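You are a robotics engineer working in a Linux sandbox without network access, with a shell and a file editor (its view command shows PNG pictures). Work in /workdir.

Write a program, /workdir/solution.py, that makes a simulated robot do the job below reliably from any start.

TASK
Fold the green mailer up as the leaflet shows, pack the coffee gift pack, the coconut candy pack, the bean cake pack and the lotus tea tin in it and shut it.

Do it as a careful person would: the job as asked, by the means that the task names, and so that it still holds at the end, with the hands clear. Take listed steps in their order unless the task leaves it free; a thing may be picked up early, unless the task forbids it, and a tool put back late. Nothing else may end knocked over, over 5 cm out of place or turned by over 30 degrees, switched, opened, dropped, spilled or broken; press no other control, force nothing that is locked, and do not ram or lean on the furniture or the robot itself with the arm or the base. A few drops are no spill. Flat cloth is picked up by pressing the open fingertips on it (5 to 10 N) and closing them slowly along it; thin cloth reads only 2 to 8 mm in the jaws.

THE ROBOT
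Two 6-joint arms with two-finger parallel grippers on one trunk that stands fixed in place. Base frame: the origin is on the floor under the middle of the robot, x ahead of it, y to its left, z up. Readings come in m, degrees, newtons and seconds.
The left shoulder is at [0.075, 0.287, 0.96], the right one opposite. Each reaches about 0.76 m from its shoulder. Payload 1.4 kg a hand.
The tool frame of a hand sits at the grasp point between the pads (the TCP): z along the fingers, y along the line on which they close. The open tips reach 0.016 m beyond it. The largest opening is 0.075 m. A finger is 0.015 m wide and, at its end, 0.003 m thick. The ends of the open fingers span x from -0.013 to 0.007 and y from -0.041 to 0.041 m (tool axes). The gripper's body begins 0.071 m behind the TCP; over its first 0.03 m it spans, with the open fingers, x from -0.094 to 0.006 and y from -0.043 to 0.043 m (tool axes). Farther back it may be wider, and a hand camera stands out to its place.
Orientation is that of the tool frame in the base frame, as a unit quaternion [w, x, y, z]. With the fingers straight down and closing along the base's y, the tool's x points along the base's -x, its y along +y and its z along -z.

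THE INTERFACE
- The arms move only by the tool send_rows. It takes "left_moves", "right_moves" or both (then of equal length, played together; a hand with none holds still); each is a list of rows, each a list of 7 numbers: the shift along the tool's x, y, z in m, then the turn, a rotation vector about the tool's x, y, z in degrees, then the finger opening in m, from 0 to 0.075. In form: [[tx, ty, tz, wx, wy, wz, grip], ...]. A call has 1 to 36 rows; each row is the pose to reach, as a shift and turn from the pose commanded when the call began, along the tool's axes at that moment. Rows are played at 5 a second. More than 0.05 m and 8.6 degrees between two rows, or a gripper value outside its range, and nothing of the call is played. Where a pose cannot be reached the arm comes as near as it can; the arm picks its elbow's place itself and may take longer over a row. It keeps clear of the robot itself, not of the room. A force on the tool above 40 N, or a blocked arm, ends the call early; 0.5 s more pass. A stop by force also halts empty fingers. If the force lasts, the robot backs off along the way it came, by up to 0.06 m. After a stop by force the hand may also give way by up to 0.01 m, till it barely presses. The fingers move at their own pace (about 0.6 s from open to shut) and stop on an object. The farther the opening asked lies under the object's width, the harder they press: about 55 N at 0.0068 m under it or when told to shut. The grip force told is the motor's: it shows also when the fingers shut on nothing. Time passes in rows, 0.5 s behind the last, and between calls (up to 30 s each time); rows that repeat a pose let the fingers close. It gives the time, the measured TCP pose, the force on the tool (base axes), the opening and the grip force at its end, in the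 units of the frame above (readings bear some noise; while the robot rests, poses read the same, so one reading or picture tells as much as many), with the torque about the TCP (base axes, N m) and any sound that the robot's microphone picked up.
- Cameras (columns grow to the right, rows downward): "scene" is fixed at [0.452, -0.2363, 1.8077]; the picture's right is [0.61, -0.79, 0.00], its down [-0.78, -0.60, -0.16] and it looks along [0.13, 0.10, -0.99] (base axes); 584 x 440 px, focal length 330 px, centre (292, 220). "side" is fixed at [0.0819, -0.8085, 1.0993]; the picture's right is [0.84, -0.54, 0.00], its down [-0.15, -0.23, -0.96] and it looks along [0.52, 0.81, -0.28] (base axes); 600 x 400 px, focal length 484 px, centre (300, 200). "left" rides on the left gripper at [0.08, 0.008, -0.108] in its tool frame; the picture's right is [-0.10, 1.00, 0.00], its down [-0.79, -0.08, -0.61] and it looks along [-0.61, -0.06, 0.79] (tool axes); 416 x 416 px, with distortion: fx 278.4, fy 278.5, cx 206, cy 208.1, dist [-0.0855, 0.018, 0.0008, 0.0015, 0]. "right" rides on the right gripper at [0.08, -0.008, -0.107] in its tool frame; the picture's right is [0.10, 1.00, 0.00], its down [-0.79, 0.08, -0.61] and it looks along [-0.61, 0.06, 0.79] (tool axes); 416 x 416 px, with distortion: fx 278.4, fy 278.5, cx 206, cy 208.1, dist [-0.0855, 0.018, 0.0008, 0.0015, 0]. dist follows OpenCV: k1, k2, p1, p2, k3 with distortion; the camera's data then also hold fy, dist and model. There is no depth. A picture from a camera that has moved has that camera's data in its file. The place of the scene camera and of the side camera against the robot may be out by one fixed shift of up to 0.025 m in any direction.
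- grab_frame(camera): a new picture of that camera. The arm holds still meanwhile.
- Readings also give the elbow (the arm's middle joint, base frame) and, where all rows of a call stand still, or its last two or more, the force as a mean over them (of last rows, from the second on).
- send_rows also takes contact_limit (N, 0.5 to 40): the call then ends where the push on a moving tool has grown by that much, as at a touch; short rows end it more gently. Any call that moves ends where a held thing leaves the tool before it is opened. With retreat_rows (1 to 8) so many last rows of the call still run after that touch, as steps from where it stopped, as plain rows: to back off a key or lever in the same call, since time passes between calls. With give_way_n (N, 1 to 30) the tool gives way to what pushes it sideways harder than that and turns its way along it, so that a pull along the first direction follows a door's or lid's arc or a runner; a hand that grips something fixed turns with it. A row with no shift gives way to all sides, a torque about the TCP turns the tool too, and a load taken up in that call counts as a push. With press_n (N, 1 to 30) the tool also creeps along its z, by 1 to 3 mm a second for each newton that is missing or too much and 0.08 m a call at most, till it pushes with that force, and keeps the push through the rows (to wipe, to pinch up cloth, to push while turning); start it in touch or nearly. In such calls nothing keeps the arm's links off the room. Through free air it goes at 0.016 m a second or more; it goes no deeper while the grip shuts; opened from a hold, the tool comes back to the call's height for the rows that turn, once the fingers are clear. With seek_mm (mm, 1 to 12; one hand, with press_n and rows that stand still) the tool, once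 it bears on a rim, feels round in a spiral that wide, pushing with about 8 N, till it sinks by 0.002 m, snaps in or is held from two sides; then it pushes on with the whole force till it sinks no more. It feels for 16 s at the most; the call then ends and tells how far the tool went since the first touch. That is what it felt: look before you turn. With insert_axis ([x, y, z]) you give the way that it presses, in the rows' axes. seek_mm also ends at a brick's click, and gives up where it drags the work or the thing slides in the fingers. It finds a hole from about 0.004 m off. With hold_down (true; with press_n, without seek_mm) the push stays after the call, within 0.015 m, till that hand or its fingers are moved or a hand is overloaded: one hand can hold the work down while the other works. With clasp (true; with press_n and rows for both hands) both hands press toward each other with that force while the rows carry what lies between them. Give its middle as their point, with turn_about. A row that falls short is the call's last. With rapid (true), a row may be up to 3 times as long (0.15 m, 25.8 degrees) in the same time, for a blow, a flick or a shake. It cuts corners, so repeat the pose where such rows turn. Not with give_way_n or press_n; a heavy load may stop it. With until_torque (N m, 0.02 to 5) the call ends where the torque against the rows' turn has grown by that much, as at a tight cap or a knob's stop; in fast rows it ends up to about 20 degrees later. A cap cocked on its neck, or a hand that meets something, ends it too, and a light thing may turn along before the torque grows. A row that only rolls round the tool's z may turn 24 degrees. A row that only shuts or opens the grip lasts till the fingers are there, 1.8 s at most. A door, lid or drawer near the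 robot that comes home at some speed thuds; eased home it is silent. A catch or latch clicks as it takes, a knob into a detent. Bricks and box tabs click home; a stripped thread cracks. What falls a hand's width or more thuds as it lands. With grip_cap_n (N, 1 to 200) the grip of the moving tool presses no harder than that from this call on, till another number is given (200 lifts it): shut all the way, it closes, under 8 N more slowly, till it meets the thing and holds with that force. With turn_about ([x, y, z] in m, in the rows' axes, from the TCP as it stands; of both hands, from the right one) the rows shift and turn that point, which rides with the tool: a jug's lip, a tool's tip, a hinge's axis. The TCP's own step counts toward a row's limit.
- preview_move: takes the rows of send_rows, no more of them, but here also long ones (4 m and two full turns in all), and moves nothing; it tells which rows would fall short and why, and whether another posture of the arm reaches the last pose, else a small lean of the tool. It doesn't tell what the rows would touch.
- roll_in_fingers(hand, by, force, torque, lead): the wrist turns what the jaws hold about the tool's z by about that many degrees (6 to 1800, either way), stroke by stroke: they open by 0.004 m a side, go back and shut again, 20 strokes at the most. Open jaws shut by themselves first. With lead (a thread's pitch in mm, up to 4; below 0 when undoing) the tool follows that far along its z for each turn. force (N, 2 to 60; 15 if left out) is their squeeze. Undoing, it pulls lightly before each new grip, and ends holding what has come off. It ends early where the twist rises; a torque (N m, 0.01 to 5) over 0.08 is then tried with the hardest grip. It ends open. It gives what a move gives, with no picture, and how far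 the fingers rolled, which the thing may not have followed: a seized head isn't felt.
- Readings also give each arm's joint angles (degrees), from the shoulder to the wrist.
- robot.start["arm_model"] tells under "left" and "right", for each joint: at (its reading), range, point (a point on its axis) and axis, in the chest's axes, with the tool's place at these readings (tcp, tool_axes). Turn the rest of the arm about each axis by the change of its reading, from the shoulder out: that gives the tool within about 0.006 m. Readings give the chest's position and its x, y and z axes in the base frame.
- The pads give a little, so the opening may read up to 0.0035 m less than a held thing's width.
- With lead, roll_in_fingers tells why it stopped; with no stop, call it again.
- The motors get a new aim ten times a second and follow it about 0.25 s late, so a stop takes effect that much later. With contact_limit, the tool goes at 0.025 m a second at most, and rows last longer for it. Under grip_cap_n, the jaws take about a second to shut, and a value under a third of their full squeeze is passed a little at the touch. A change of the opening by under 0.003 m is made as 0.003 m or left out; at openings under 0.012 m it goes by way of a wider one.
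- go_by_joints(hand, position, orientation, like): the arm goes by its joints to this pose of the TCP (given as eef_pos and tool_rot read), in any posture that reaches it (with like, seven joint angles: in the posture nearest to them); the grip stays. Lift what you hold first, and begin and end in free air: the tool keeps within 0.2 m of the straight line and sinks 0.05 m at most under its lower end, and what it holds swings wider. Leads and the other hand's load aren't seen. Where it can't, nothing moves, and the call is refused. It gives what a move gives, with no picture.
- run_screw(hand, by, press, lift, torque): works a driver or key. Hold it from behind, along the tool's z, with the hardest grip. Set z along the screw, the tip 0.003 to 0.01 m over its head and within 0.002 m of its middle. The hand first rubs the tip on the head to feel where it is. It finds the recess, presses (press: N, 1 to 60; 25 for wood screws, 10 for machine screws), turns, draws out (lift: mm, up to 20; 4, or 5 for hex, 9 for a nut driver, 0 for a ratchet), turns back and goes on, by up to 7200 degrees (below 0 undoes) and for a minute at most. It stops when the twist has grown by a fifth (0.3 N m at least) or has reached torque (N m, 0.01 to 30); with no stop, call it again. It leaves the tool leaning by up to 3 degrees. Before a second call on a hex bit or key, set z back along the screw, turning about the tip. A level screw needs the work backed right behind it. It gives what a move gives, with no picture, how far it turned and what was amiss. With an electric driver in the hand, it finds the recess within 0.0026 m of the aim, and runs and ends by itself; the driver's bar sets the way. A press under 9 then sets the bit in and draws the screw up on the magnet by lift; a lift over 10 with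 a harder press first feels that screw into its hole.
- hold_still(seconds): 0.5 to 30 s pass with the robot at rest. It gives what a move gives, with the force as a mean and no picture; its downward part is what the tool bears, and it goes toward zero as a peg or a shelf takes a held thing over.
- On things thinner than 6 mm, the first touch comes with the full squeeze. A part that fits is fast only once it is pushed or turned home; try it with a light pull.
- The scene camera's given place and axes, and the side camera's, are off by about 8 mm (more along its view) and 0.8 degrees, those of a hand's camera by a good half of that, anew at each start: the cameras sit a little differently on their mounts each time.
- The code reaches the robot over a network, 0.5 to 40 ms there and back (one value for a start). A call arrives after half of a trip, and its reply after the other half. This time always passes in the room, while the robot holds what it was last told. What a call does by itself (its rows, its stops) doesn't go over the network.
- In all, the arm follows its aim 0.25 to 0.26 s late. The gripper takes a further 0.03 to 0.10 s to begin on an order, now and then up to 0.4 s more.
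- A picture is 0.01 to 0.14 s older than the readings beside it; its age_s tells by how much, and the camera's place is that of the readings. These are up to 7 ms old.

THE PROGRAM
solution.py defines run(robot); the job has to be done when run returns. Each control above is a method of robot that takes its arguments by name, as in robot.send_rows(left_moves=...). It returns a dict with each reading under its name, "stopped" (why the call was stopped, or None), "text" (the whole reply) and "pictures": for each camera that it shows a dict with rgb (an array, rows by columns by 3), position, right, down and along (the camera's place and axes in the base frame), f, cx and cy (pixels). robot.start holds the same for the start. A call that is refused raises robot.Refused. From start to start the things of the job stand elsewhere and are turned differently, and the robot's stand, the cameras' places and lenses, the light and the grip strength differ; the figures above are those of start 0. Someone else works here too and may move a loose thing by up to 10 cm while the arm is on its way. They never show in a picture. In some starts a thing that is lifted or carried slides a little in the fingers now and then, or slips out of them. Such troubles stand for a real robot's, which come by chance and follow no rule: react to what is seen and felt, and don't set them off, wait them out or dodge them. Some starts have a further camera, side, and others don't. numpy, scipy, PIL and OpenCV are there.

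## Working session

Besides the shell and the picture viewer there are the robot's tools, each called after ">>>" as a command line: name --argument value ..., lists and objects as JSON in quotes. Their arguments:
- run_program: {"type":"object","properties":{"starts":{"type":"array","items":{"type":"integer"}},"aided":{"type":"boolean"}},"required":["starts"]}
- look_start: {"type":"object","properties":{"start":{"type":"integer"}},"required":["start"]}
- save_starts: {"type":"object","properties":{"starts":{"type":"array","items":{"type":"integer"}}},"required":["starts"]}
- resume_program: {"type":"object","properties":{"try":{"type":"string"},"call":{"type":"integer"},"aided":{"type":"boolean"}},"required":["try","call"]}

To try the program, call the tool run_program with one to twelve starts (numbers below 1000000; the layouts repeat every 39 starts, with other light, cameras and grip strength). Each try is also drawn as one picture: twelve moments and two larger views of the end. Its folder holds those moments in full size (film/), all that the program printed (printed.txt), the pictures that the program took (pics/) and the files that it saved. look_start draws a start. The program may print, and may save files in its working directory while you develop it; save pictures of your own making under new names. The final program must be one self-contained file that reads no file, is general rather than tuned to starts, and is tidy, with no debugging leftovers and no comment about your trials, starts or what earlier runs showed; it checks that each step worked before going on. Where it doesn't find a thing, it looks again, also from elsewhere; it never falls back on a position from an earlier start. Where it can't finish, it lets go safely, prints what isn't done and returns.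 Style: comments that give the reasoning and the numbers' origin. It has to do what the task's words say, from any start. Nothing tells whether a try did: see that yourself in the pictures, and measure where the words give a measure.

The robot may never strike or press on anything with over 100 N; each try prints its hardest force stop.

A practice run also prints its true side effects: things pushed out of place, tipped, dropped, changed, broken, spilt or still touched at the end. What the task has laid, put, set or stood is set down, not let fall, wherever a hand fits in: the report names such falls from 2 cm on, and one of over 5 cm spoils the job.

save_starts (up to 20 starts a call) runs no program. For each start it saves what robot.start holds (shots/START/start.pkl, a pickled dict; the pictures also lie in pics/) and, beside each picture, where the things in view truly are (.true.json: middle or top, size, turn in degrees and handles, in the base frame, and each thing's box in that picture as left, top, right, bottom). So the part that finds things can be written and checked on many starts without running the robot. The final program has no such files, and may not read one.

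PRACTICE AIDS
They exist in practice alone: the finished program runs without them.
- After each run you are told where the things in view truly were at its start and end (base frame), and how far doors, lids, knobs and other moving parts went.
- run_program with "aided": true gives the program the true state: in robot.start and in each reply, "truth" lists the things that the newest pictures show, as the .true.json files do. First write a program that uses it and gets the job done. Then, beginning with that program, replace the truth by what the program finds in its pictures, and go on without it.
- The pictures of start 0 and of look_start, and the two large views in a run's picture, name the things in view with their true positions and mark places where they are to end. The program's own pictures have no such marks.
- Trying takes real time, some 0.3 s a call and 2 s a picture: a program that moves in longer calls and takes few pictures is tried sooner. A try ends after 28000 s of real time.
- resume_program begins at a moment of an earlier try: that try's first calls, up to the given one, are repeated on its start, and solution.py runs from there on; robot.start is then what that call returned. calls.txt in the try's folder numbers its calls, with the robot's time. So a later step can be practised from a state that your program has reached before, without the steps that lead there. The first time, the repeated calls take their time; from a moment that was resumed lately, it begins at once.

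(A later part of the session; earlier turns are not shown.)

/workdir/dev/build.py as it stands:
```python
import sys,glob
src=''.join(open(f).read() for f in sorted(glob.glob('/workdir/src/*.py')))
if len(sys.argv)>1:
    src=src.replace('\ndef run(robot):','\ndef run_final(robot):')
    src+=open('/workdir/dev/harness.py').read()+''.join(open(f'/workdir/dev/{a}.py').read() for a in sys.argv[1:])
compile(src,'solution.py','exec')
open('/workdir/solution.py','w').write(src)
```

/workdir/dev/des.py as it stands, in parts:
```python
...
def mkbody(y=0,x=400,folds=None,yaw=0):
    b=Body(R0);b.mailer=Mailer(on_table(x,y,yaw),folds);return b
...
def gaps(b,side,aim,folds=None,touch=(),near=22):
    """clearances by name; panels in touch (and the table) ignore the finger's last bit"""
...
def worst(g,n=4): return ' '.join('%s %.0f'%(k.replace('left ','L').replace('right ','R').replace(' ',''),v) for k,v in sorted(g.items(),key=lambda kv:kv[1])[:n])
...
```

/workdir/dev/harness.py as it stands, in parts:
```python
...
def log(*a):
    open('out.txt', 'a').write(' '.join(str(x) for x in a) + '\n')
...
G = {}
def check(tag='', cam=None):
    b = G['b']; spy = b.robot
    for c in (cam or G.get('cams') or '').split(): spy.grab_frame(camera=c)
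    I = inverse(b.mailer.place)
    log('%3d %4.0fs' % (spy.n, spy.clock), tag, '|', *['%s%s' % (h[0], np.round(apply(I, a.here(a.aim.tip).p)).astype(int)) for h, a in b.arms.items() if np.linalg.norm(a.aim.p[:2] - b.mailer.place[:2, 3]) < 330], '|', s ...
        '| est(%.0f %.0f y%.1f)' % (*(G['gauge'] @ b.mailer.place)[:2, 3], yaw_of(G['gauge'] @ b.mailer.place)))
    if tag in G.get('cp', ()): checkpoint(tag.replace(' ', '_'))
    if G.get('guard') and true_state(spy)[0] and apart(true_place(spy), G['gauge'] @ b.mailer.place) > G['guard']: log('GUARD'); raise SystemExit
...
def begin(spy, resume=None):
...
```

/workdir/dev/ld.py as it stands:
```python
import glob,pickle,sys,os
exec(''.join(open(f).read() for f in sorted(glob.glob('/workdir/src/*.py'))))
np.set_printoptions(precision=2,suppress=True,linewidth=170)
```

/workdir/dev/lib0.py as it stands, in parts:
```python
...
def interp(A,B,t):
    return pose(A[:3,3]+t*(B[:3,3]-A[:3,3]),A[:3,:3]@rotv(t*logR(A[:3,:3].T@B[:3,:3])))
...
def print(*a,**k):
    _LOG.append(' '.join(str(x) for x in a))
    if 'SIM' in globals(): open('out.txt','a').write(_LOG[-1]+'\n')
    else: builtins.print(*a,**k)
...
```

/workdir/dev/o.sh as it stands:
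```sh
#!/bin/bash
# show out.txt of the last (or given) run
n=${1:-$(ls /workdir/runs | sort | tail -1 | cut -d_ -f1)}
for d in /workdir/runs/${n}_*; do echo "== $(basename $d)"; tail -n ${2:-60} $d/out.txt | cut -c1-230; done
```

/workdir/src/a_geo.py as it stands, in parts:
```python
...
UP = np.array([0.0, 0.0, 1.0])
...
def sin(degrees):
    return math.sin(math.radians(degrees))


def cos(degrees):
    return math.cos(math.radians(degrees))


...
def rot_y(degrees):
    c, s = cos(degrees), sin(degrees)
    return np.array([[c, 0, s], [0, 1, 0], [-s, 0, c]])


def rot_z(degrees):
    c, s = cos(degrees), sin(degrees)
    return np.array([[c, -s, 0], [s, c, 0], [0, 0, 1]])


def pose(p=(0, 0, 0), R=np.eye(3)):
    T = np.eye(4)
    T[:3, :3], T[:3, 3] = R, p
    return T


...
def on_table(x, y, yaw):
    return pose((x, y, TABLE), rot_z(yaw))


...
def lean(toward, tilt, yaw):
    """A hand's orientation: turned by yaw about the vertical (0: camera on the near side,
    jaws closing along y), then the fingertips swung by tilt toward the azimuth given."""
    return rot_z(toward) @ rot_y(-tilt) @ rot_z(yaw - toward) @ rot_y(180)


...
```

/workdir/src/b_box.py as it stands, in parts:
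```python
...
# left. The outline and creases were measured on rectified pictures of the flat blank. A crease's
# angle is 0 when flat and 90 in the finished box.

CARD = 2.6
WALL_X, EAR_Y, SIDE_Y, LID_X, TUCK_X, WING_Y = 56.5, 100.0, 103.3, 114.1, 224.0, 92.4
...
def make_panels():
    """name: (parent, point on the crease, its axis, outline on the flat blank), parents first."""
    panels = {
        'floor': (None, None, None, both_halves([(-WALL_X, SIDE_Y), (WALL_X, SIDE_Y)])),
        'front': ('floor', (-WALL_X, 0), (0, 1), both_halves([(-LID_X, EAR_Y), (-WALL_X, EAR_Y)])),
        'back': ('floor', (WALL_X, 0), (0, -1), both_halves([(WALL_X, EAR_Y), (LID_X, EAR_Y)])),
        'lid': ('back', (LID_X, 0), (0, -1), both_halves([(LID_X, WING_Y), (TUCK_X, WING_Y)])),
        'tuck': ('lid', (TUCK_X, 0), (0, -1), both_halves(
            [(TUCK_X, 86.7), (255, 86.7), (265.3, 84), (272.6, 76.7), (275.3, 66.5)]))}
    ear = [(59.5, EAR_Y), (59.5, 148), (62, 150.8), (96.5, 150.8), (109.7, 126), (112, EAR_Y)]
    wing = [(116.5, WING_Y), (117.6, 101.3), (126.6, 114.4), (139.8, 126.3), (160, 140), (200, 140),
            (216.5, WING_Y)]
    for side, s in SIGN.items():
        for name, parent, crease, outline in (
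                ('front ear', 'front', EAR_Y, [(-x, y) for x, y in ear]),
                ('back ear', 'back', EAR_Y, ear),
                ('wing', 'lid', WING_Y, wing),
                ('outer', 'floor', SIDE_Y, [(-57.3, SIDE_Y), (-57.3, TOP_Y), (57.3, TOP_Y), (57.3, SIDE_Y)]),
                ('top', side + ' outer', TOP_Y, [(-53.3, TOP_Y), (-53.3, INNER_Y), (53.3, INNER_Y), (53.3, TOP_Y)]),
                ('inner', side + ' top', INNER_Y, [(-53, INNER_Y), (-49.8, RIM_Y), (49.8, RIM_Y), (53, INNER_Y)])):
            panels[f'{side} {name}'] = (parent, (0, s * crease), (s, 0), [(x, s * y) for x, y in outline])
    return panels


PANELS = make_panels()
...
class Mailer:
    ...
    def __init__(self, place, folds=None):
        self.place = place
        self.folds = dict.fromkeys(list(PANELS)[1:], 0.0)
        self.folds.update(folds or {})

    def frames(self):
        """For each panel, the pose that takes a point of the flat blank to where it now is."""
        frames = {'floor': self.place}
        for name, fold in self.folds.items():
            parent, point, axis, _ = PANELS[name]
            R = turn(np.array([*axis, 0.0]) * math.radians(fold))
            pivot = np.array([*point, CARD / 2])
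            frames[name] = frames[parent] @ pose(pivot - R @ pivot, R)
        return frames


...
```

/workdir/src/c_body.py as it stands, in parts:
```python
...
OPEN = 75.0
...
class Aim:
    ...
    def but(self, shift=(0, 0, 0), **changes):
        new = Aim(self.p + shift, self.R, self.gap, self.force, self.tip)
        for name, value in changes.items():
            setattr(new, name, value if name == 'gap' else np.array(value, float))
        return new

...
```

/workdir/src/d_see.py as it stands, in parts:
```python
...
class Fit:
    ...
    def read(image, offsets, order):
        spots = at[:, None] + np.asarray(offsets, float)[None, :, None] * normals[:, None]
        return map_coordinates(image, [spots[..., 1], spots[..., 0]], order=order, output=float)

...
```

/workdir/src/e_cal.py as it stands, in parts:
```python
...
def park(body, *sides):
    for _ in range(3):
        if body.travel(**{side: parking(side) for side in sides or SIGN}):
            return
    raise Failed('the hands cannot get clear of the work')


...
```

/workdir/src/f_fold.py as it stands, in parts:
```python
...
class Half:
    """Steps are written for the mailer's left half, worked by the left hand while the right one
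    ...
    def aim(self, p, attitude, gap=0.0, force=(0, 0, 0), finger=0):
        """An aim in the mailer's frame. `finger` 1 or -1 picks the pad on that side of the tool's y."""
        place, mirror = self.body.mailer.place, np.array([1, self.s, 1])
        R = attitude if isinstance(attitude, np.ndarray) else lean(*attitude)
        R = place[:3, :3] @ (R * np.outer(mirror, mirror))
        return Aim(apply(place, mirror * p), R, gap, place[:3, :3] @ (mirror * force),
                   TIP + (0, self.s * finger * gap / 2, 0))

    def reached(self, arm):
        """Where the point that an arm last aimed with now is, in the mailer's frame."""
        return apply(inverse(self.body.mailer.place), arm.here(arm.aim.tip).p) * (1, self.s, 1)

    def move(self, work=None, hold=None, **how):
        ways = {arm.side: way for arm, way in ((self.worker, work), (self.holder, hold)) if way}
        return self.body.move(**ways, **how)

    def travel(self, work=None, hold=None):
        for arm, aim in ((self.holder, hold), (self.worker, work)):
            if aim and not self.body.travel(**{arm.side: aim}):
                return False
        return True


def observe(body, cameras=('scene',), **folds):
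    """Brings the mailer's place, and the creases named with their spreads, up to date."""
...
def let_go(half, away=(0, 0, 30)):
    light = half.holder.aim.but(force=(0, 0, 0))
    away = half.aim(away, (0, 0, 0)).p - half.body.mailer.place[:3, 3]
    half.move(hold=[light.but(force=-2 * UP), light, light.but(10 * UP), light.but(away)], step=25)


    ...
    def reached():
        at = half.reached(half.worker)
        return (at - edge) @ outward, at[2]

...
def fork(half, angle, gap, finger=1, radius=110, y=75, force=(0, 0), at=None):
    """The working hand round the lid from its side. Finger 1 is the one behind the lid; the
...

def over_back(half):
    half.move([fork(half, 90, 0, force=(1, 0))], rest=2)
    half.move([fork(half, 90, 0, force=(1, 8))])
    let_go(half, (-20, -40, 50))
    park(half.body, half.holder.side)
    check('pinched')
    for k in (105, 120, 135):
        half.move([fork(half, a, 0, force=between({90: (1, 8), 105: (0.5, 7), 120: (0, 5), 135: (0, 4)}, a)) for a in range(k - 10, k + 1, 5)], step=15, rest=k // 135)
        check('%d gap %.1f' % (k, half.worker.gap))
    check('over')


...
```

>>> resume_program --try "045_start17" --call 94 --aided true

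```text
start 17: the program ran to its end; ended at 180 s after 38 calls; force stops 0; side effects: none; picture: runs/046_start17/film.png
truly, at the start (base frame, m): green mailer middle [0.363, -0.196, 0.721], turned -57.0 degrees; coffee gift pack middle [0.345, 0.175, 0.731], turned -81.0 degrees; green mailer inside top [0.366, -0.194, 0.723], turned -57.0 degrees; coconut candy pack middle [0.327, -0.423, 0.729], turned -106.0 degrees; bean cake pack middle [0.475, 0.179, 0.729], turned -120.0 degrees; lotus tea tin middle [0.443, -0.467, 0.73], turned 9.0 degrees; green mailer left inner wall middle [0.255, -0.032, 0.721], turned to 0.0 degrees (shut 90.0, open 0.0); green mailer left wall top middle [0.272, -0.058, 0.721], turned to 0.0 degrees (shut 90.0, open 0.0); green mailer left outer wall middle [0.29, -0.086, 0.721], turned to -0.0 degrees (shut 90.0, open 0.0); green mailer left back ear middle [0.365, -0.046, 0.721], turned to 0.0 degrees (shut 90.0, open 0.0); green mailer right front ear middle [0.361, -0.347, 0.721], turned to -0.0 degrees (shut 90.0, open 0.0); green mailer front wall middle [0.292, -0.243, 0.721], turned to 0.0 degrees (shut 90.0, open 0.0); green mailer left front ear middle [0.224, -0.138, 0.721], turned to -0.0 degrees (shut 90.0, open 0.0); green mailer right outer wall middle [0.436, -0.307, 0.721], turned to -0.0 degrees (shut 90.0, open 0.0); green mailer left lid wing middle [0.443, -0.008, 0.721], turned to 0.0 degrees (shut 90.0, open 0.0); green mailer right wall top middle [0.453, -0.334, 0.721], turned to 0.0 degrees (shut 90.0, open 0.0)
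truly, at the end (base frame, m): green mailer middle [0.368, -0.152, 0.721], turned -89.0 degrees; coffee gift pack middle [0.345, 0.175, 0.731], turned -81.0 degrees; green mailer inside top [0.372, -0.152, 0.723], turned -89.0 degrees; coconut candy pack middle [0.327, -0.423, 0.729], turned -106.0 degrees; bean cake pack middle [0.475, 0.179, 0.729], turned -120.0 degrees; lotus tea tin middle [0.443, -0.467, 0.73], turned 9.0 degrees; green mailer right front ear middle [0.309, -0.278, 0.749], turned to -0.8 degrees (shut 90.0, open 0.0); green mailer right inner wall middle [0.372, -0.349, 0.722], turned to -0.0 degrees (shut 90.0, open 0.0); green mailer right wall top middle [0.371, -0.317, 0.722], turned to 0.0 degrees (shut 90.0, open 0.0); green mailer right outer wall middle [0.37, -0.284, 0.722], turned to 0.1 degrees (shut 90.0, open 0.0); green mailer right lid wing middle [0.468, -0.263, 0.826], turned to 0.1 degrees (shut 90.0, open 0.0); green mailer right back ear middle [0.443, -0.275, 0.744], turned to -5.5 degrees (shut 90.0, open 0.0); table chilli sauce bottle flip cap middle [0.27, -0.85, 0.907], turned to -0.0 degrees (shut 0.0, open 150.0); green mailer front wall middle [0.307, -0.153, 0.75], turned to 80.8 degrees (shut 90.0, open 0.0); green mailer tuck flap middle [0.485, -0.15, 0.903], turned to -1.4 degrees (shut 90.0, open 0.0); table chilli sauce bottle middle [0.27, -0.85, 0.821], turned -160.0 degrees
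truly, parts that move: green mailer left inner wall turns from 90 (shut) to 0 (open) degrees: 0 at the start, 0 to 0.1 on the way, 0.1 at the end; green mailer left wall top turns from 90 (shut) to 0 (open) degrees: 0 at the start, 0 to 0.5 on the way, 0.5 at the end; green mailer left outer wall turns from 90 (shut) to 0 (open) degrees: -0 at the start, -0 to 2.2 on the way, 0.8 at the end; green mailer left back ear turns from 90 (shut) to 0 (open) degrees: 0 at the start, -23.4 to 0.1 on the way, -5.5 at the end; green mailer right front ear turns from 90 (shut) to 0 (open) degrees: -0 at the start, -13.4 to -0 on the way, -0.8 at the end; green mailer front wall turns from 90 (shut) to 0 (open) degrees: 0 at the start, 0 to 143.2 on the way, 80.8 at the end; green mailer left front ear turns from 90 (shut) to 0 (open) degrees: -0 at the start, -13.4 to 1 on the way, -0.8 at the end; green mailer right outer wall turns from 90 (shut) to 0 (open) degrees: -0 at the start, -0 to 1.1 on the way, 0.1 at the end
```

```bash
cd /workdir; dev/o.sh
```

```text
== 046_start17
 98  144s round | l[153  92  49] r[-22 -15 119] | lw=9 lbe=-5 back=70 lfe=1 box(414 -150 51 y0 t57) | est(388 -150 y0.0)
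100  146s gripped | l[153  92  49] r[-20 -15 120] | lw=10 front=5 lbe=-2 back=71 lfe=1 box(411 -150 49 y-1 t58) | est(388 -150 y0.0)
104  152s landed | l[ 83  73 108] r[-50 -13  29] | front=87 lw=10 lbe=-5 back=81 ro=1 lfe=1 box(395 -148 2 y0 t1) | est(388 -150 y0.0)
checkpoint landed call 104
at [-50.   13.5  29.2]
107  154s anchored | l[ 85  71 108] r[-51 -13  29] | front=88 lw=4 lbe=-5 back=77 ro=1 lfe=1 box(394 -148 2 y0 t1) | est(388 -150 y0.0)
109  156s 120 | l[103  83  91] r[-41 -16  32] | front=114 lw=5 lid=30 lbe=-5 tf=-9 back=49 ro=1 lfe=1 box(389 -145 5 y5 t4) | est(388 -150 y0.0)
112  160s opened | l[102  85  88] r[-48 -17  33] | lw=3 front=105 lid=34 lbe=-4 back=45 tf=-2 ro=1 lfe=1 box(388 -147 5 y6 t5) | est(388 -150 y0.0)
114  162s press 140 8 | l[102  85  89] r[-46 -17  24] | lw=3 front=114 lid=34 lbe=-4 back=41 tf=-2 ro=1 lfe=1 rbe=-4 box(389 -147 1 y7 t0) | est(388 -150 y0.0)
116  163s press 145 13 | l[103  85  89] r[-38 -17  19] | lw=3 front=134 lid=34 lbe=-4 back=41 tf=-2 rbe=-4 box(391 -148 0 y7 t0) | est(388 -150 y0.0)
118  164s press 150 19 | l[103  85  89] r[-37 -16  18] | lw=3 front=138 lid=34 lbe=-4 back=41 rfe=-4 tf=-2 rbe=-4 lfe=-4 box(391 -148 0 y7 t0) | est(388 -150 y0.0)
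120  166s press 155 25 | l[103  85  89] r[-36 -16  18] | lw=3 front=141 lid=34 lbe=-4 back=41 rfe=-8 tf=-2 rbe=-4 lfe=-8 box(391 -148 0 y7 t0) | est(388 -150 y0.0)
122  167s press 158 28 | l[103  85  89] r[-35 -15  17] | lw=3 front=143 lid=34 lbe=-4 back=41 rfe=-13 tf=-2 rbe=-4 lfe=-13 box(391 -148 0 y7 t0) | est(388 -150 y0.0)
124  167s pressed | l[103  85  89] r[-35 -15  17] | lw=3 front=143 lid=34 lbe=-4 back=41 rfe=-13 tf=-2 rbe=-4 lfe=-13 box(391 -148 0 y7 t0) | est(388 -150 y0.0)
127  171s front | l[102  84  88] r[-69 -14  96] | lw=4 front=81 lid=36 lbe=-4 tf=-1 back=51 rfe=-1 lo=2 lfe=-1 box(389 -147 12 y6 t11) | est(388 -150 y0.0)
132  180s walls | | rfe=-1 rbe=-6 front=81 tf=-1 box(368 -152 0 y1 t0) | est(388 -150 y0.0)
checkpoint walls call 132
end: calls 132 pics 19 clock 179.8 real 62
```

```bash
cd /workdir
cat src/d_see.py; sed -n 1,40p src/e_cal.py
```

```text
# ---------------------------------------------------------------- seeing the mailer

def given_camera(data):
    U, _, V = np.linalg.svd(np.column_stack([data['right'], data['down'], data['along']]))
    return pose(np.array(data['position']) * 1000, U @ V)


class Picture:
    def __init__(self, data, camera, cast=(0.0, 0.0, 0.0), slack=(0.0, 0.0)):
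        self.camera, self.slack = camera, slack
        self.rgb = data['rgb']
        self.focal = np.array([data['f'], data.get('fy', data['f'])])
        self.centre = np.array([data['cx'], data['cy']])
        self.dist = np.array(data.get('dist', np.zeros(5)), float)
        # Ratios of colours do not change in shadow, and a colour cast only shifts their logarithms.
        # Measured log(G/R): card 0.41, table -0.22; log(G/B): 0.28 for both; the grey arms have 0.
        self.logs = np.log(cv2.GaussianBlur(self.rgb.astype(np.float32), (0, 0), 0.6) + 8) - np.float32(cast)
        self.green = self.logs[..., 1] - self.logs[..., 0]
        self.yellow = self.logs[..., 1] - self.logs[..., 2]
        card = (self.green > 0.22) & (self.yellow > 0.08) & (self.logs[..., 1] > 3.5)
        table = (self.green < -0.06) & (self.yellow > 0.12) & (self.logs[..., 1] > 3.7)
        self.evidence = card.astype(np.float32) - table

    def colour_cast(self):
        """What this camera adds to the logarithms of R, G and B, judged by the card's colour."""
        inside = cv2.erode((self.evidence > 0).astype(np.uint8), np.ones((15, 15))) > 0
        return np.array([0.41 - np.median(self.green[inside]), 0.0, 0.28 - np.median(self.yellow[inside])])

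    def project(self, points, camera=None):
        local = apply(inverse(self.camera if camera is None else camera), points)
        x, y = (local[..., i] / np.maximum(local[..., 2], 5.0) for i in (0, 1))
        k1, k2, p1, p2, k3 = self.dist
        r = np.minimum(x * x + y * y, 2.0)
        gain = 1 + r * (k1 + r * (k2 + r * k3))
        x, y = np.clip(x, -9, 9), np.clip(y, -9, 9)
        bent = np.stack([x * gain + 2 * p1 * x * y + p2 * (r + 2 * x * x),
                         y * gain + p1 * (r + 2 * y * y) + 2 * p2 * x * y], -1)
        return self.centre + self.focal * bent

    def silhouette(self, mailer, camera=None):
        mask = np.zeros(self.green.shape, np.uint8)
        for name, frame in mailer.frames().items():
            outline = self.project(apply(frame, OUTLINES[name]), camera)
            cv2.fillPoly(mask, [np.round(outline * 8).astype(np.int32)], 1, shift=3)
        return mask


def outline_points(corners, spacing):
    """Points along a closed outline, and the direction of the outline at each."""
    points, ways = [], []
    for a, b in zip(corners, corners[1:] + corners[:1]):
        a, b = np.array([*a, 0.0]), np.array([*b, 0.0])
        count = max(1, round(np.linalg.norm(b - a) / spacing))
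        points += [a + (b - a) * i / count for i in range(count)]
        ways += [(b - a) / count] * count
    return np.array(points), np.array(ways)


OUTLINES = {name: outline_points(panel[3], 15)[0] + (0, 0, CARD / 2) for name, panel in PANELS.items()}
EDGES = {name: outline_points(panel[3], 4) for name, panel in PANELS.items()}


def search(picture, mailer, reach, turns):
    """The place within `reach` and among these turns where the mailer's shape covers most card
    and least table. Picture and shape are both laid flat on the table, 3 mm a cell."""
    cell, margin = 3.0, round(reach / 3.0)
    steps = cell * np.arange(-105 - margin, 106 + margin)
    grid = np.stack([*np.meshgrid(steps, steps, indexing='ij'), np.zeros((len(steps),) * 2)], -1)
    grid += mailer.place[:3, 3]
    pixels = picture.project(grid).astype(np.float32)
    pixels[apply(inverse(picture.camera), grid)[..., 2] < 20] = -9
    seen = cv2.remap(picture.evidence, pixels[..., 0], pixels[..., 1], cv2.INTER_LINEAR)
    flat = max(map(abs, mailer.folds.values())) < 10
    inner = np.ascontiguousarray(pixels[margin:-margin, margin:-margin])
    best = (-np.inf, None)
    for angle in turns:
        turned = Mailer(mailer.place @ pose(R=rot_z(angle)), mailer.folds)
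        if flat:    # drawn from above, so that parts outside the picture are there too
            shape = np.zeros(inner.shape[:2], np.float32)
            for name, frame in turned.frames().items():
                corners = (apply(frame, OUTLINES[name]) - mailer.place[:3, 3])[:, 1::-1] / cell + 105
                cv2.fillPoly(shape, [np.round(corners * 8).astype(np.int32)], 1.0, shift=3)
        else:
            shape = cv2.remap(picture.silhouette(turned).astype(np.float32), inner[..., 0], inner[..., 1],
                              cv2.INTER_LINEAR)
        scores = cv2.matchTemplate(seen, shape, cv2.TM_CCORR)
        at = np.array(np.unravel_index(scores.argmax(), scores.shape))
        if scores.max() > best[0]:
            best = (scores.max(), pose([*(cell * (at - margin)), 0]) @ turned.place)
    return Mailer(best[1], mailer.folds)


class Fit:
    """Fits the mailer's outline to the borders between card and table in some pictures.

    The spreads say what may change and by about how much: the mailer's place (mm, degrees), creases
    by name (degrees), and each picture's camera (its `slack`). `pixels`: how far off it may start."""

    def __init__(self, pictures, mailer, place=(0, 0), folds=None, pixels=8):
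        self.pictures, self.start, self.names = pictures, mailer, list(folds or {})
        self.spread = np.array([place[0], place[0], place[1]] + [folds[name] for name in self.names]
                               + [v for p in pictures for v in [p.slack[0]] * 3 + [math.radians(p.slack[1])] * 3], float)
        x = np.zeros(len(self.spread))      # in units of the spreads
        for reach in (pixels, pixels, 0.6 * pixels + 1, 0.3 * pixels + 2, 3, 3):
            cameras, mailer = self.state(x)
            samples, normals, misses, denied = zip(*[borders(p, c, mailer, reach) for p, c in zip(pictures, cameras)])
            normals, misses, at = np.vstack(normals), np.concatenate(misses), self.locate(x, samples)
            slopes = np.column_stack([((self.locate(x + 1e-3 * e, samples) - at) * normals).sum(1) / 1e-3
                                      for e in np.eye(len(x))])
            step = np.zeros(len(x))
            for _ in range(8):
                # Neighbouring samples share their errors, so each counts as if 1.5 pixels uncertain.
                weights = 1 / (1 + ((misses - slopes @ step) / max(0.6, reach / 4)) ** 2) / 1.5 ** 2
                known = slopes.T @ (slopes * weights[:, None]) + np.eye(len(x))
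                step = np.linalg.solve(known, slopes.T @ (weights * misses) - x)
            x += step
        self.cameras, self.mailer = self.state(x)
        self.covariance = np.linalg.inv(known) * np.outer(self.spread, self.spread)
        self.doubt = dict(zip(['x', 'y', 'yaw'] + self.names, np.sqrt(np.diag(self.covariance))))
        self.matched, self.denied = int((np.abs(misses - slopes @ step) < 1.2).sum()), sum(denied)

    def state(self, x):
        x, folds = x * self.spread, dict(self.start.folds)
        for name, change in zip(self.names, x[3:]):
            folds[name] += change
        cameras = [p.camera @ nudge(v) for p, v in zip(self.pictures, x[3 + len(self.names):].reshape(-1, 6))]
        return cameras, Mailer(self.start.place @ pose((x[0], x[1], 0), rot_z(x[2])), folds)

    def locate(self, x, samples):
        cameras, mailer = self.state(x)
        frames = np.array(list(mailer.frames().values()))
        return np.vstack([p.project(on_panels(frames, *s), c) for p, c, s in zip(self.pictures, cameras, samples)])


def on_panels(frames, panels, points):
    return np.einsum('nij,nj->ni', frames[panels, :3, :3], points) + frames[panels, :3, 3]


def borders(picture, camera, mailer, reach):
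    """Outline points that stand against the table, their outward normals in the picture, and
    how many pixels farther out the card really ends."""
    frames, panels, points, ways = np.array(list(mailer.frames().values())), [], [], []
    for index, (name, frame) in enumerate(zip(PANELS, frames)):
        # The cut edges are dark: the green ends where the face turned to the camera does.
        height = CARD * (apply(inverse(frame), camera[:3, 3])[2] > CARD / 2)
        edge = EDGES[name][0] + EDGES[name][1] / 2 + (0, 0, height)
        before = apply(inverse(camera) @ frame, edge)[:, 2] > 30
        panels += [index] * before.sum()
        points.append(edge[before])
        ways.append(EDGES[name][1][before])
    panels, points = np.array(panels, int), np.vstack(points)
    at = picture.project(on_panels(frames, panels, points), camera)
    along = unit(picture.project(on_panels(frames, panels, points + np.vstack(ways) / 10), camera) - at)
    normals = np.column_stack([along[:, 1], -along[:, 0]])

    def read(image, offsets, order):
        spots = at[:, None] + np.asarray(offsets, float)[None, :, None] * normals[:, None]
        return map_coordinates(image, [spots[..., 1], spots[..., 0]], order=order, output=float)

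    covered = read(picture.silhouette(mailer, camera), (-4, -2.2, 2.2, 4), 0)
    outward = covered[:, 1] - covered[:, 2]
    normals *= outward[:, None]
    free = np.where(outward > 0, covered[:, 3], covered[:, 0]) == 0
    keep = (outward != 0) & free & ((at > 3) & (at < np.array(picture.green.shape[::-1]) - 4)).all(1)
    panels, points, at, normals = panels[keep], points[keep], at[keep], normals[keep]

    offsets = np.arange(-round(reach) - 3.5, round(reach) + 3.6, 0.5)
    green, kind = read(picture.green, offsets, 1), read(picture.evidence, offsets, 1)
    drop = green[:, 5:-9] - green[:, 9:-5]
    drop *= (np.maximum(kind[:, 1:-13], kind[:, 3:-11]) > 0.5) & (np.minimum(kind[:, 11:-3], kind[:, 14:]) < -0.5)
    rows = np.arange(len(at))
    best = np.clip((drop * (1 - 0.3 * np.abs(offsets[7:-7]) / reach)).argmax(1), 1, drop.shape[1] - 2)
    a, b, c = (drop[rows, best + i] for i in (-1, 0, 1))
    misses = offsets[best + 7] + 0.5 * np.clip(0.5 * (a - c) / np.minimum(a - 2 * b + c, -1e-6), -1, 1)
    found = b > 0.15
    # Where the same colour lies on both sides, the picture denies that an edge is here.
    middle = len(offsets) // 2
    denied = int((~found & (kind[:, middle - 5] * kind[:, middle + 5] > 0.5)).sum())
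    return (panels[found], points[found]), normals[found], misses[found], denied


# ---------------------------------------------------------------- calibration on the flat blank

def parking(side):
    """Out of the scene camera's way, and still over the work table."""
    s = SIGN[side]
    return Aim((250, s * 470, 950), lean(s * 45, 10, s * 35), OPEN)


def park(body, *sides):
    for _ in range(3):
        if body.travel(**{side: parking(side) for side in sides or SIGN}):
            return
    raise Failed('the hands cannot get clear of the work')


def agrees(fit, least):
    return fit.matched >= least and fit.denied <= 0.15 * fit.matched


def apart(a, b):
    """How far the blank's ends are from each other in two places."""
    ends = [(250, 0, 0), (0, 220, 0), (0, -220, 0)]
    return np.linalg.norm(apply(a, ends) - apply(b, ends), axis=1).max()


def find_blank(body):
    """The flat blank as the scene camera shows it, searched for over the whole work area."""
    for _ in range(3):
        picture = body.look('scene')
        guess = search(picture, Mailer(on_table(380, -40, 0)), 240, range(-88, 89, 4))
        picture.slack = (12, 0.8)
        fit = Fit([picture], guess, place=(30, 6))
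        if agrees(fit, 150):
            return picture, fit
    raise Failed('the flat mailer is not to be seen')


# Views for the left hand (mirrored for the right): lean toward, tilt, yaw, the fingertips' height,
# and the spot on the blank to look at. They turn every joint both ways.
```

```bash
cd /workdir; python3 - <<'E'
import re
p='src/b_box.py';s=open(p).read()
s=s.replace("'floor': (None, None, None,","'floor': (None, (WALL_X, 0), (0, 1),")
s=s.replace("dict.fromkeys(list(PANELS)[1:], 0.0)","dict.fromkeys(PANELS, 0.0)")
s=s.replace("frames = {'floor': self.place}","frames = {}").replace("frames[parent] @ pose","frames.get(parent, self.place) @ pose")
s=s.replace("# angle is 0 when flat and 90 in the finished box.","# angle is 0 when flat and 90 in the finished box. The floor's \"crease\" is its tilt off the table.")
open(p,'w').write(s)
E
cat > dev/x11.py <<'E'
def facing(f, side=35):
    return rot_y(-f) @ lean(-90, side, -90)
def ear_aim(half,s,a,push=0.0,r=None,z=15,off=0):
    along,normal=np.array([-s*sin(a),cos(a),0]),np.array([-s*cos(a),-sin(a),0])
    r=r or np.interp(a,(20,90),(43,36))
    p=np.array([s*WALL_X,EAR_Y,z])+r*along-(4.5+2*sin(a)**2+off)*normal
    return half.aim(p,facing(-s*np.interp(a,(0,170),(14,-20)),38),0,push*normal)
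def hold_wall(half,y=-45):
    grip=lambda z,gap,down=0: half.aim((-WALL_X,y,z),rot_y(-2)@lean(90,25,90),gap,(0,0,-down))
    half.travel(hold=grip(85,50));half.move(hold=[grip(32,50)]);half.move(hold=[grip(32,0)],rest=2);half.move(hold=[grip(32,0,10)])
def unhold(half):
    A=half.holder.aim.but(force=(0,0,0));half.move(hold=[A]);half.move(hold=[A.but(gap=40)],rest=1);half.move(hold=[A.but((0,-20*half.s,55),gap=40)])
def fold_ear(half,s,peak=168):
    half.travel(ear_aim(half,s,-35,z=30).but((0,45*half.s,0)))
    half.move([ear_aim(half,s,-35)],step=15)
    for lo,k in ((-30,50),(60,120),(130,peak)):
        half.move([ear_aim(half,s,a,np.interp(a,(0,30),(0,1.5))) for a in [*range(lo,k,10),k]],step=8,rest=k==peak);check('ear %d'%k)
    half.move([ear_aim(half,s,a,off=3) for a in range(150,69,-20)]+[ear_aim(half,s,70,off=25,z=40)],step=15);check('ear done')
def experiment(spy):
    b=begin(spy,'/workdir/runs/046_start17/state_walls.pkl')
    G.update(cams='scene',cp=('ears',))
    b.mailer.folds.update(front=85,back=80,lid=8)
    f=observe(b,front=10,back=10,lid=10);check('seen');log({k:round(v) for k,v in b.mailer.folds.items() if v},f.matched,f.denied,f.doubt)
    for side in ('right','left'):
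        half=Half(b,side)
        hold_wall(half);check('held')
        fold_ear(half,-1);b.mailer.folds[side+' front ear']=90
        fold_ear(half,1);b.mailer.folds[side+' back ear']=90
        unhold(half)
    park(b);check('ears','scene side')
E
cat > dev/d4.py <<'E'
exec(open('/workdir/dev/des.py').read());exec(open('/workdir/dev/x11.py').read())
for y in (-140,0,140):
  b=mkbody(y,390,{'front':88,'back':88});H=Half(b,'left')
  for s,n in ((-1,'left front ear'),(1,'left back ear')):
    for a in (-35,0,30,90,130,168):
        g,_=gaps(b,'left',ear_aim(H,s,a),{n:max(a,0),**({'left front ear':90} if s>0 else {})},touch=(n,'floor','outer'));print(y,s,a,worst(g,4))
E
python3 dev/d4.py
```

```text
-140 -1 -35 Lfrontear 24 table 26 Louter 36 room 37
-140 -1 0 Lfrontear 2 Ltop 16 Linner 21 Louter 26
-140 -1 30 Lfrontear -1 Ltop 18 Linner 23 Louter 24
-140 -1 90 Lfrontear -1 Louter 25 table 27 Lwing 28
-140 -1 130 Lfrontear 1 tuck 4 lid 11 Lwing 13
-140 -1 168 tuck -12 lid -8 Lwing -2 Lfrontear 7
-140 1 -35 Lwing 3 lid 14 Lbackear 24 table 26
-140 1 0 Lwing -1 Lbackear 2 Ltop 16 lid 20
-140 1 30 Lbackear -1 Lwing 2 lid 17 Ltop 18
-140 1 90 Lbackear -1 Lwing 1 lid 3 tuck 16
-140 1 130 Lbackear 1 Lwing 3 lid 9 Lfrontear 13
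-140 1 168 lid -0 Lwing -0 Lbackear 7 back 7
0 -1 -35 room 18 Lfrontear 24 table 26 Louter 36
0 -1 0 Lfrontear 2 Ltop 16 Linner 21 room 23
0 -1 30 Lfrontear -1 Ltop 18 Linner 23 Louter 24
0 -1 90 Lfrontear -1 Lwing 24 Louter 25 table 27
0 -1 130 Lfrontear 1 Lwing 4 lid 12 tuck 14
0 -1 168 Lwing -12 lid -8 tuck -3 Lfrontear 7
0 1 -35 Lwing 3 lid 14 Lbackear 24 table 26
0 1 0 Lwing -1 Lbackear 2 Ltop 16 lid 20
0 1 30 Lbackear -1 Lwing 2 lid 17 Ltop 18
0 1 90 Lbackear -1 Lwing 1 lid 3 tuck 16
0 1 130 Lbackear 1 Lwing 3 lid 9 Lfrontear 13
0 1 168 lid -0 Lwing -0 Lbackear 7 back 7
140 -1 -35 room 10 Lfrontear 24 table 26 Louter 36
140 -1 0 Lfrontear 2 room 9 Ltop 16 Linner 21
140 -1 30 Lfrontear -1 room 13 Ltop 18 Linner 23
140 -1 90 Lfrontear -1 room 23 Lwing 24 Louter 25
140 -1 130 Lwing -5 Lfrontear 1 lid 12 tuck 20
140 -1 168 Lwing -22 Lfrontear 7 front 7 lid 12
140 1 -35 Lwing 3 lid 14 room 19 Lbackear 24
140 1 0 Lwing -1 Lbackear 2 Ltop 16 room 19
140 1 30 Lbackear -1 Lwing 2 lid 17 Ltop 18
140 1 90 Lbackear -1 Lwing 1 lid 3 tuck 16
140 1 130 Lbackear 1 Lwing 3 lid 9 Lfrontear 13
140 1 168 lid -0 Lwing -0 Lbackear 7 back 7
```

```bash
cd /workdir; sed -i 's/facing(-s\*np.interp(a,(0,170),(14,-20)),38)/facing(np.interp(a,(0,170),(14,-8) if s<0 else (-14,24)),38)/' dev/x11.py; python3 dev/build.py x11
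```

```text
(no output)
```

>>> resume_program --try "046_start17" --call 132 --aided true

```text
start 17: the program ran to its end; ended at 189 s after 7 calls; force stops 0; side effects: gift box front is still touched; picture: runs/047_start17/film.png
truly, at the start (base frame, m): green mailer middle [0.363, -0.196, 0.721], turned -57.0 degrees; coffee gift pack middle [0.345, 0.175, 0.731], turned -81.0 degrees; green mailer inside top [0.366, -0.194, 0.723], turned -57.0 degrees; coconut candy pack middle [0.327, -0.423, 0.729], turned -106.0 degrees; bean cake pack middle [0.475, 0.179, 0.729], turned -120.0 degrees; lotus tea tin middle [0.443, -0.467, 0.73], turned 9.0 degrees; green mailer left inner wall middle [0.255, -0.032, 0.721], turned to 0.0 degrees (shut 90.0, open 0.0); green mailer left wall top middle [0.272, -0.058, 0.721], turned to 0.0 degrees (shut 90.0, open 0.0); green mailer left outer wall middle [0.29, -0.086, 0.721], turned to -0.0 degrees (shut 90.0, open 0.0); green mailer left back ear middle [0.365, -0.046, 0.721], turned to 0.0 degrees (shut 90.0, open 0.0); green mailer right front ear middle [0.361, -0.347, 0.721], turned to -0.0 degrees (shut 90.0, open 0.0); green mailer front wall middle [0.292, -0.243, 0.721], turned to 0.0 degrees (shut 90.0, open 0.0); green mailer left front ear middle [0.224, -0.138, 0.721], turned to -0.0 degrees (shut 90.0, open 0.0); green mailer right outer wall middle [0.436, -0.307, 0.721], turned to -0.0 degrees (shut 90.0, open 0.0); green mailer left lid wing middle [0.443, -0.008, 0.721], turned to 0.0 degrees (shut 90.0, open 0.0); green mailer right wall top middle [0.453, -0.334, 0.721], turned to 0.0 degrees (shut 90.0, open 0.0)
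truly, at the end (base frame, m): green mailer middle [0.368, -0.152, 0.722], turned -89.0 degrees; coffee gift pack middle [0.345, 0.175, 0.731], turned -81.0 degrees; green mailer inside top [0.372, -0.152, 0.723], turned -89.0 degrees; coconut candy pack middle [0.327, -0.423, 0.729], turned -106.0 degrees; bean cake pack middle [0.475, 0.179, 0.729], turned -120.0 degrees; lotus tea tin middle [0.443, -0.467, 0.73], turned 9.0 degrees; green mailer front wall middle [0.311, -0.153, 0.75], turned to 88.0 degrees (shut 90.0, open 0.0); green mailer left front ear middle [0.308, -0.028, 0.749], turned to -0.8 degrees (shut 90.0, open 0.0); green mailer left outer wall middle [0.366, -0.019, 0.722], turned to 0.4 degrees (shut 90.0, open 0.0); green mailer left wall top middle [0.365, 0.013, 0.722], turned to 0.5 degrees (shut 90.0, open 0.0); green mailer back wall middle [0.439, -0.151, 0.747], turned to 60.9 degrees (shut 90.0, open 0.0); green mailer left back ear middle [0.438, -0.026, 0.745], turned to -5.5 degrees (shut 90.0, open 0.0); green mailer left inner wall middle [0.365, 0.045, 0.722], turned to 0.1 degrees (shut 90.0, open 0.0); green mailer lid middle [0.464, -0.15, 0.826], turned to 17.1 degrees (shut 90.0, open 0.0); green mailer left lid wing middle [0.46, -0.037, 0.827], turned to 6.0 degrees (shut 90.0, open 0.0); green mailer right front ear middle [0.312, -0.278, 0.749], turned to -0.8 degrees (shut 90.0, open 0.0)
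truly, parts that move: green mailer left inner wall turns from 90 (shut) to 0 (open) degrees: 0 at the start, 0 to 0.1 on the way, 0.1 at the end; green mailer left wall top turns from 90 (shut) to 0 (open) degrees: 0 at the start, 0 to 0.5 on the way, 0.5 at the end; green mailer left outer wall turns from 90 (shut) to 0 (open) degrees: -0 at the start, -0 to 2.2 on the way, 0.4 at the end; green mailer left back ear turns from 90 (shut) to 0 (open) degrees: 0 at the start, -5.5 to 0 on the way, -5.5 at the end; green mailer right front ear turns from 90 (shut) to 0 (open) degrees: -0 at the start, -13.4 to -0 on the way, -0.8 at the end; green mailer front wall turns from 90 (shut) to 0 (open) degrees: 0 at the start, 0 to 143.2 on the way, 88 at the end; green mailer left front ear turns from 90 (shut) to 0 (open) degrees: -0 at the start, -13.4 to 0.9 on the way, -0.8 at the end; green mailer right outer wall turns from 90 (shut) to 0 (open) degrees: -0 at the start, -0 to 1.1 on the way, 0.1 at the end
```

```bash
cd /workdir; dev/o.sh
```

```text
== 047_start17
134  180s seen | | rfe=-1 rbe=-6 front=81 tf=-1 lid=18 box(368 -152 0 y1 t0) | est(367 -152 y2.0)
{'front': 82, 'back': 63, 'lid': 14} 306 6 {'x': np.float64(0.8210985352418233), 'y': np.float64(0.8083740589547078), 'yaw': np.float64(0.1314755975684088), 'front': np.float64(0.7604646014298289), 'back': np.float64(1.65081776952
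139  188s held | l[-56  45  31] | front=88 lfe=-1 back=61 lbe=-6 lid=17 lw=6 rfe=-1 box(368 -152 1 y1 t0) | est(367 -152 y2.0)
Traceback (most recent call last):
  File "solution.py", line 1099, in run
    try: experiment(spy)
         ~~~~~~~~~~^^^^^
  File "solution.py", line 1170, in experiment
    fold_ear(half,-1);b.mailer.folds[side+' front ear']=90
    ~~~~~~~~^^^^^^^^^
  File "solution.py", line 1157, in fold_ear
    half.travel(ear_aim(half,s,-35,z=30).but((0,45*half.s,0)))
    ~~~~~~~~~~~^^^^^^^^^^^^^^^^^^^^^^^^^^^^^^^^^^^^^^^^^^^^^^^
  File "solution.py", line 850, in travel
    if aim and not self.body.travel(**{arm.side: aim}):
                   ~~~~~~~~~~~~~~~~^^^^^^^^^^^^^^^^^^^
  File "solution.py", line 490, in travel
    raise Failed(f'the {side} hand cannot reach where it is needed')
<run_path>.Failed: the right hand cannot reach where it is needed

end: calls 139 pics 3 clock 188.5 real 11
```

```bash
cd /workdir; python3 - <<'E'
p='src/f_fold.py';s=open(p).read()
s=s[:s.index('def over_back(half):')]
s+='''def facing(forward, tilt):
    """Jaws that close along x, the fingertips swung forward and toward the middle; the camera is outside."""
    return rot_y(-forward) @ lean(-90, tilt, -90)


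def pinch(half, angle, gap=0, push=0, rise=28, y=72):
    """The working hand square on the lid. It pushes along the lid, whose crease would buckle otherwise."""
    along = rot_y(-angle) @ (1, 0, 0)
    return half.aim((WALL_X, y, CARD / 2) + 112 * along, rot_y(-angle) @ rot_z(-rise) @ lean(-90, 90, 0), gap, -push * along)


# A wall springs back by 40 % of its fold, so it has to go to 150 degrees to stay upright. From
# 135 on its ears bear on the side flaps. Angles, and the N mm they took in pressing trials:
OVER_FOLD = ((138, 330), (143, 600), (147, 880), (151, 1150))


def crease_back_wall(half):
    """Rolls the lid over with the far hand; the near one, which can push harder, presses the wall."""
    body, near = half.body, Half(half.body, half.holder.side)
    half.move([pinch(half, 90, 20)])
    half.move([pinch(half, 90)], rest=2)
    half.move([pinch(half, 90, push=6)])
    let_go(half, (-20, -40, 50))
    park(body, near.side)
    rolled = [pinch(half, a).but(force=-6 * UP) for a in range(90, 136, 5)]
    half.move(rolled, step=15, rest=1)
    body.mailer.folds['back'] = 135
    observe(body, back=3, lid=3)
    check('over')

    def on(angle, force=0.0, off=0.0):
        p = (WALL_X, 20, CARD / 2) + rot_y(-angle) @ (50, 0, -4.5 - off)
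        return near.aim(p, facing(0, 22), 0, rot_y(-angle - 4) @ UP * force)

    near.travel(on(133, 0, 30))
    near.move([on(133, 0, 4), on(134, 2)], step=5)
    for angle, torque in OVER_FOLD:
        near.move([on(angle + 2, torque / 50)], step=3, rest=2)
        check('press %d' % angle)
    near.move([on(146, 10), on(138, 3), on(133, 0, 8), on(133, 0, 40)], step=10)
    near.move([near.worker.aim.but((0, -20 * half.s, 40))])
    park(body, near.side)
    half.move([aim.but(force=-2 * UP) for aim in rolled[::-1]], step=15)
    half.move([rolled[0].but(gap=25)], rest=2)
    body.mailer.folds['back'] = 88
    observe(body, back=4, lid=3)
    check('back')


def fold_front_wall(half, target):
    """The front wall lies flat and nothing gets under it. But with the back wall set, laying the lid
    back tips the floor up, and the near hand can pinch the front wall in the air."""
    body, near = half.body, Half(half.body, half.holder.side)
    half.move([pinch(half, 75, 25, rise=20)] + [fork(half, a, 25, -1) for a in range(65, 24, -5)], step=10, rest=1)
    body.mailer.folds.update(floor=56, back=72, lid=0)
    observe(body, floor=8, back=8, lid=2)
    tilt, radius = body.mailer.folds['floor'], 41
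    check('tipped %.0f' % tilt)

    def grip(tilt, angle, gap=0, radius=radius, down=0):
        p = (WALL_X, 20, CARD / 2) + rot_y(tilt) @ (-2 * WALL_X, 0, 0) + rot_y(angle) @ (-radius, 0, 0)
        return near.aim(p, facing(90 - angle, 22), gap, -down * UP)

    seized = [grip(tilt, tilt, gap, r).but(R=grip(tilt, 64).R) for gap, r in ((OPEN, 95), (OPEN, radius), (0, radius))]
    near.travel(seized[0])
    near.move(seized[1:2], rest=1)
    near.move(seized[2:], rest=3)
    check('gripped')
    body.mailer.place = target
    lowering = ((0.8 * tilt, 66, 35), (0.6 * tilt, 68, 45), (0.45 * tilt, 72, 55), (0.27 * tilt, 76, 65), (8, 80, 72))
    near.move([grip(t, a) for t, a, _ in lowering], [fork(half, lid, 25, 0) for _, _, lid in lowering], step=12)
    near.move([grip(3, 82), grip(0, 85), grip(0, 90, down=5)], [pinch(half, 82, 25, rise=20)], step=4, rest=1)
    body.mailer.folds.update(floor=0, front=90, back=83)
    at = near.reached(near.worker)
    radius = at[2] - CARD / 2
    body.mailer.place = target @ pose((at[0] + WALL_X, 0, 0))
    check('landed')
    half.move([pinch(half, 82, rise=20)], rest=2)
    half.move([pinch(half, 82, push=8, rise=20)])
    near.move([grip(0, a, 0, radius, 4) for a in range(95, 116, 5)], step=6, rest=1)
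    check('rolled')

    def on(angle, force, forward=0, gap=40, off=0):
        """The pad that is nearer the robot, on the wall's outer face."""
        p = (-WALL_X, 20, CARD / 2) + rot_y(angle) @ (-radius - 2, 0, -CARD / 2 - off)
        return near.aim(p, facing(forward, 22), gap, rot_y(min(angle - 6, 147)) @ UP * force, -1)

    near.move([on(116, 5, -25, 0), on(120, 5, -24, 10), on(125, 5.5, -18, 25), on(130, 6, -10), on(134, 6)], step=3, rest=1)
    check('opened')
    for angle, torque in OVER_FOLD:
        near.move([on(angle + 2, torque / radius)], step=3, rest=2)
        check('press %d' % angle)
    near.move([on(146, 10), on(138, 4), on(125, 2), on(110, 1, gap=60), on(90, 0, gap=60, off=12)], step=10)
    near.move([near.worker.aim.but((0, 0, 45))])
    half.move([pinch(half, 84, rise=20), pinch(half, 86, 50, rise=20)], rest=1)
    half.move([pinch(half, 86, 50, rise=20, y=165)])
    park(body)
    body.mailer.folds.update(front=87, back=85)
    observe(body, front=6, back=6, lid=5)
    check('walls')
'''
open(p,'w').write(s)
E
cat > dev/x9.py <<'E'
def experiment(spy):
    b=begin(spy,'/workdir/runs/040_start17/state_raised.pkl')
    half=Half(b,'left')
    G.update(cams='scene',cp=('back','landed','walls'))
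    crease_back_wall(half);fold_front_wall(half,on_table(388,b.mailer.place[1,3],0))
    log({k:round(v) for k,v in b.mailer.folds.items() if v})
E
X=385 python3 dev/dry.py "H.travel(fork(H,90,20));press(H,(-10,-30),(30,38,60));check('s');crease_back_wall(H);fold_front_wall(H,b.mailer.place)" "{'back':90}" "(-140,-70)";X=402 python3 dev/dry.py "fold_back_wall(H);crease_back_wall(H);fold_front_wall(H,b.mailer.place)" "{}" "(-30,0)"; python3 dev/build.py x9
```

```text
(1, 'over') Wcmddeck -2@377,-70 Wdeck -2@377,-70
(6, 'back') Wcmddeck 2@377,-70 Wroom 8@377,-70 Wdeck -2@377,-70
(3, 'under') Wroom -6@410,0
(4, 'raised') Wroom 8@410,0
(5, 'over') Wcmddeck 8@394,0 Wdeck 8@394,0
(10, 'back') Wcmddeck 12@394,0 Wdeck 8@394,0
(11, 'tipped 56') Wroom 7@410,0
```

>>> resume_program --try "040_start17" --call 60 --aided true

```text
start 17: the program ran to its end; ended at 174 s after 56 calls; force stops 0; side effects: none; picture: runs/048_start17/film.png
truly, at the start (base frame, m): green mailer middle [0.363, -0.196, 0.721], turned -57.0 degrees; coffee gift pack middle [0.345, 0.175, 0.731], turned -81.0 degrees; green mailer inside top [0.366, -0.194, 0.723], turned -57.0 degrees; coconut candy pack middle [0.327, -0.423, 0.729], turned -106.0 degrees; bean cake pack middle [0.475, 0.179, 0.729], turned -120.0 degrees; lotus tea tin middle [0.443, -0.467, 0.73], turned 9.0 degrees; green mailer left inner wall middle [0.255, -0.032, 0.721], turned to 0.0 degrees (shut 90.0, open 0.0); green mailer left wall top middle [0.272, -0.058, 0.721], turned to 0.0 degrees (shut 90.0, open 0.0); green mailer left outer wall middle [0.29, -0.086, 0.721], turned to -0.0 degrees (shut 90.0, open 0.0); green mailer left back ear middle [0.365, -0.046, 0.721], turned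 to 0.0 degrees (shut 90.0, open 0.0); green mailer right front ear middle [0.361, -0.347, 0.721], turned to -0.0 degrees (shut 90.0, open 0.0); green mailer front wall middle [0.292, -0.243, 0.721], turned to 0.0 degrees (shut 90.0, open 0.0); green mailer left front ear middle [0.224, -0.138, 0.721], turned to -0.0 degrees (shut 90.0, open 0.0); green mailer right outer wall middle [0.436, -0.307, 0.721], turned to -0.0 degrees (shut 90.0, open 0.0); green mailer left lid wing middle [0.443, -0.008, 0.721], turned to 0.0 degrees (shut 90.0, open 0.0); green mailer right wall top middle [0.453, -0.334, 0.721], turned to 0.0 degrees (shut 90.0, open 0.0)
truly, at the end (base frame, m): green mailer middle [0.395, -0.15, 0.721], turned -90.0 degrees; coffee gift pack middle [0.345, 0.175, 0.731], turned -81.0 degrees; green mailer inside top [0.399, -0.15, 0.723], turned -90.0 degrees; coconut candy pack middle [0.327, -0.423, 0.729], turned -106.0 degrees; bean cake pack middle [0.475, 0.179, 0.729], turned -120.0 degrees; lotus tea tin middle [0.443, -0.467, 0.73], turned 9.0 degrees; green mailer right front ear middle [0.333, -0.276, 0.749], turned to -4.8 degrees (shut 90.0, open 0.0); green mailer right inner wall middle [0.396, -0.347, 0.722], turned to -0.0 degrees (shut 90.0, open 0.0); green mailer right wall top middle [0.396, -0.315, 0.722], turned to -0.0 degrees (shut 90.0, open 0.0); green mailer right lid wing middle [0.477, -0.263, 0.832], turned to 0.1 degrees (shut 90.0, open 0.0); green mailer right outer wall middle [0.396, -0.283, 0.722], turned to 0.1 degrees (shut 90.0, open 0.0); green mailer right back ear middle [0.462, -0.275, 0.747], turned to -5.0 degrees (shut 90.0, open 0.0); table chilli sauce bottle flip cap middle [0.27, -0.85, 0.907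], turned to -0.0 degrees (shut 0.0, open 150.0); green mailer front wall middle [0.335, -0.151, 0.75], turned to 82.3 degrees (shut 90.0, open 0.0); green mailer tuck flap middle [0.491, -0.15, 0.91], turned to -9.3 degrees (shut 90.0, open 0.0); table chilli sauce bottle middle [0.27, -0.85, 0.821], turned -160.0 degrees
truly, parts that move: green mailer left inner wall turns from 90 (shut) to 0 (open) degrees: 0 at the start, 0 to 0 on the way, 0 at the end; green mailer left wall top turns from 90 (shut) to 0 (open) degrees: 0 at the start, 0 to 0.1 on the way, 0.1 at the end; green mailer left outer wall turns from 90 (shut) to 0 (open) degrees: -0 at the start, -0 to 1.1 on the way, 0.7 at the end; green mailer left back ear turns from 90 (shut) to 0 (open) degrees: 0 at the start, -22.9 to 0.1 on the way, -5 at the end; green mailer right front ear turns from 90 (shut) to 0 (open) degrees: -0 at the start, -17.6 to -0 on the way, -4.8 at the end; green mailer front wall turns from 90 (shut) to 0 (open) degrees: 0 at the start, 0 to 144.9 on the way, 82.3 at the end; green mailer left front ear turns from 90 (shut) to 0 (open) degrees: -0 at the start, -4.8 to 1 on the way, -4.8 at the end; green mailer right outer wall turns from 90 (shut) to 0 (open) degrees: -0 at the start, -0 to 1.7 on the way, 0.1 at the end
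```

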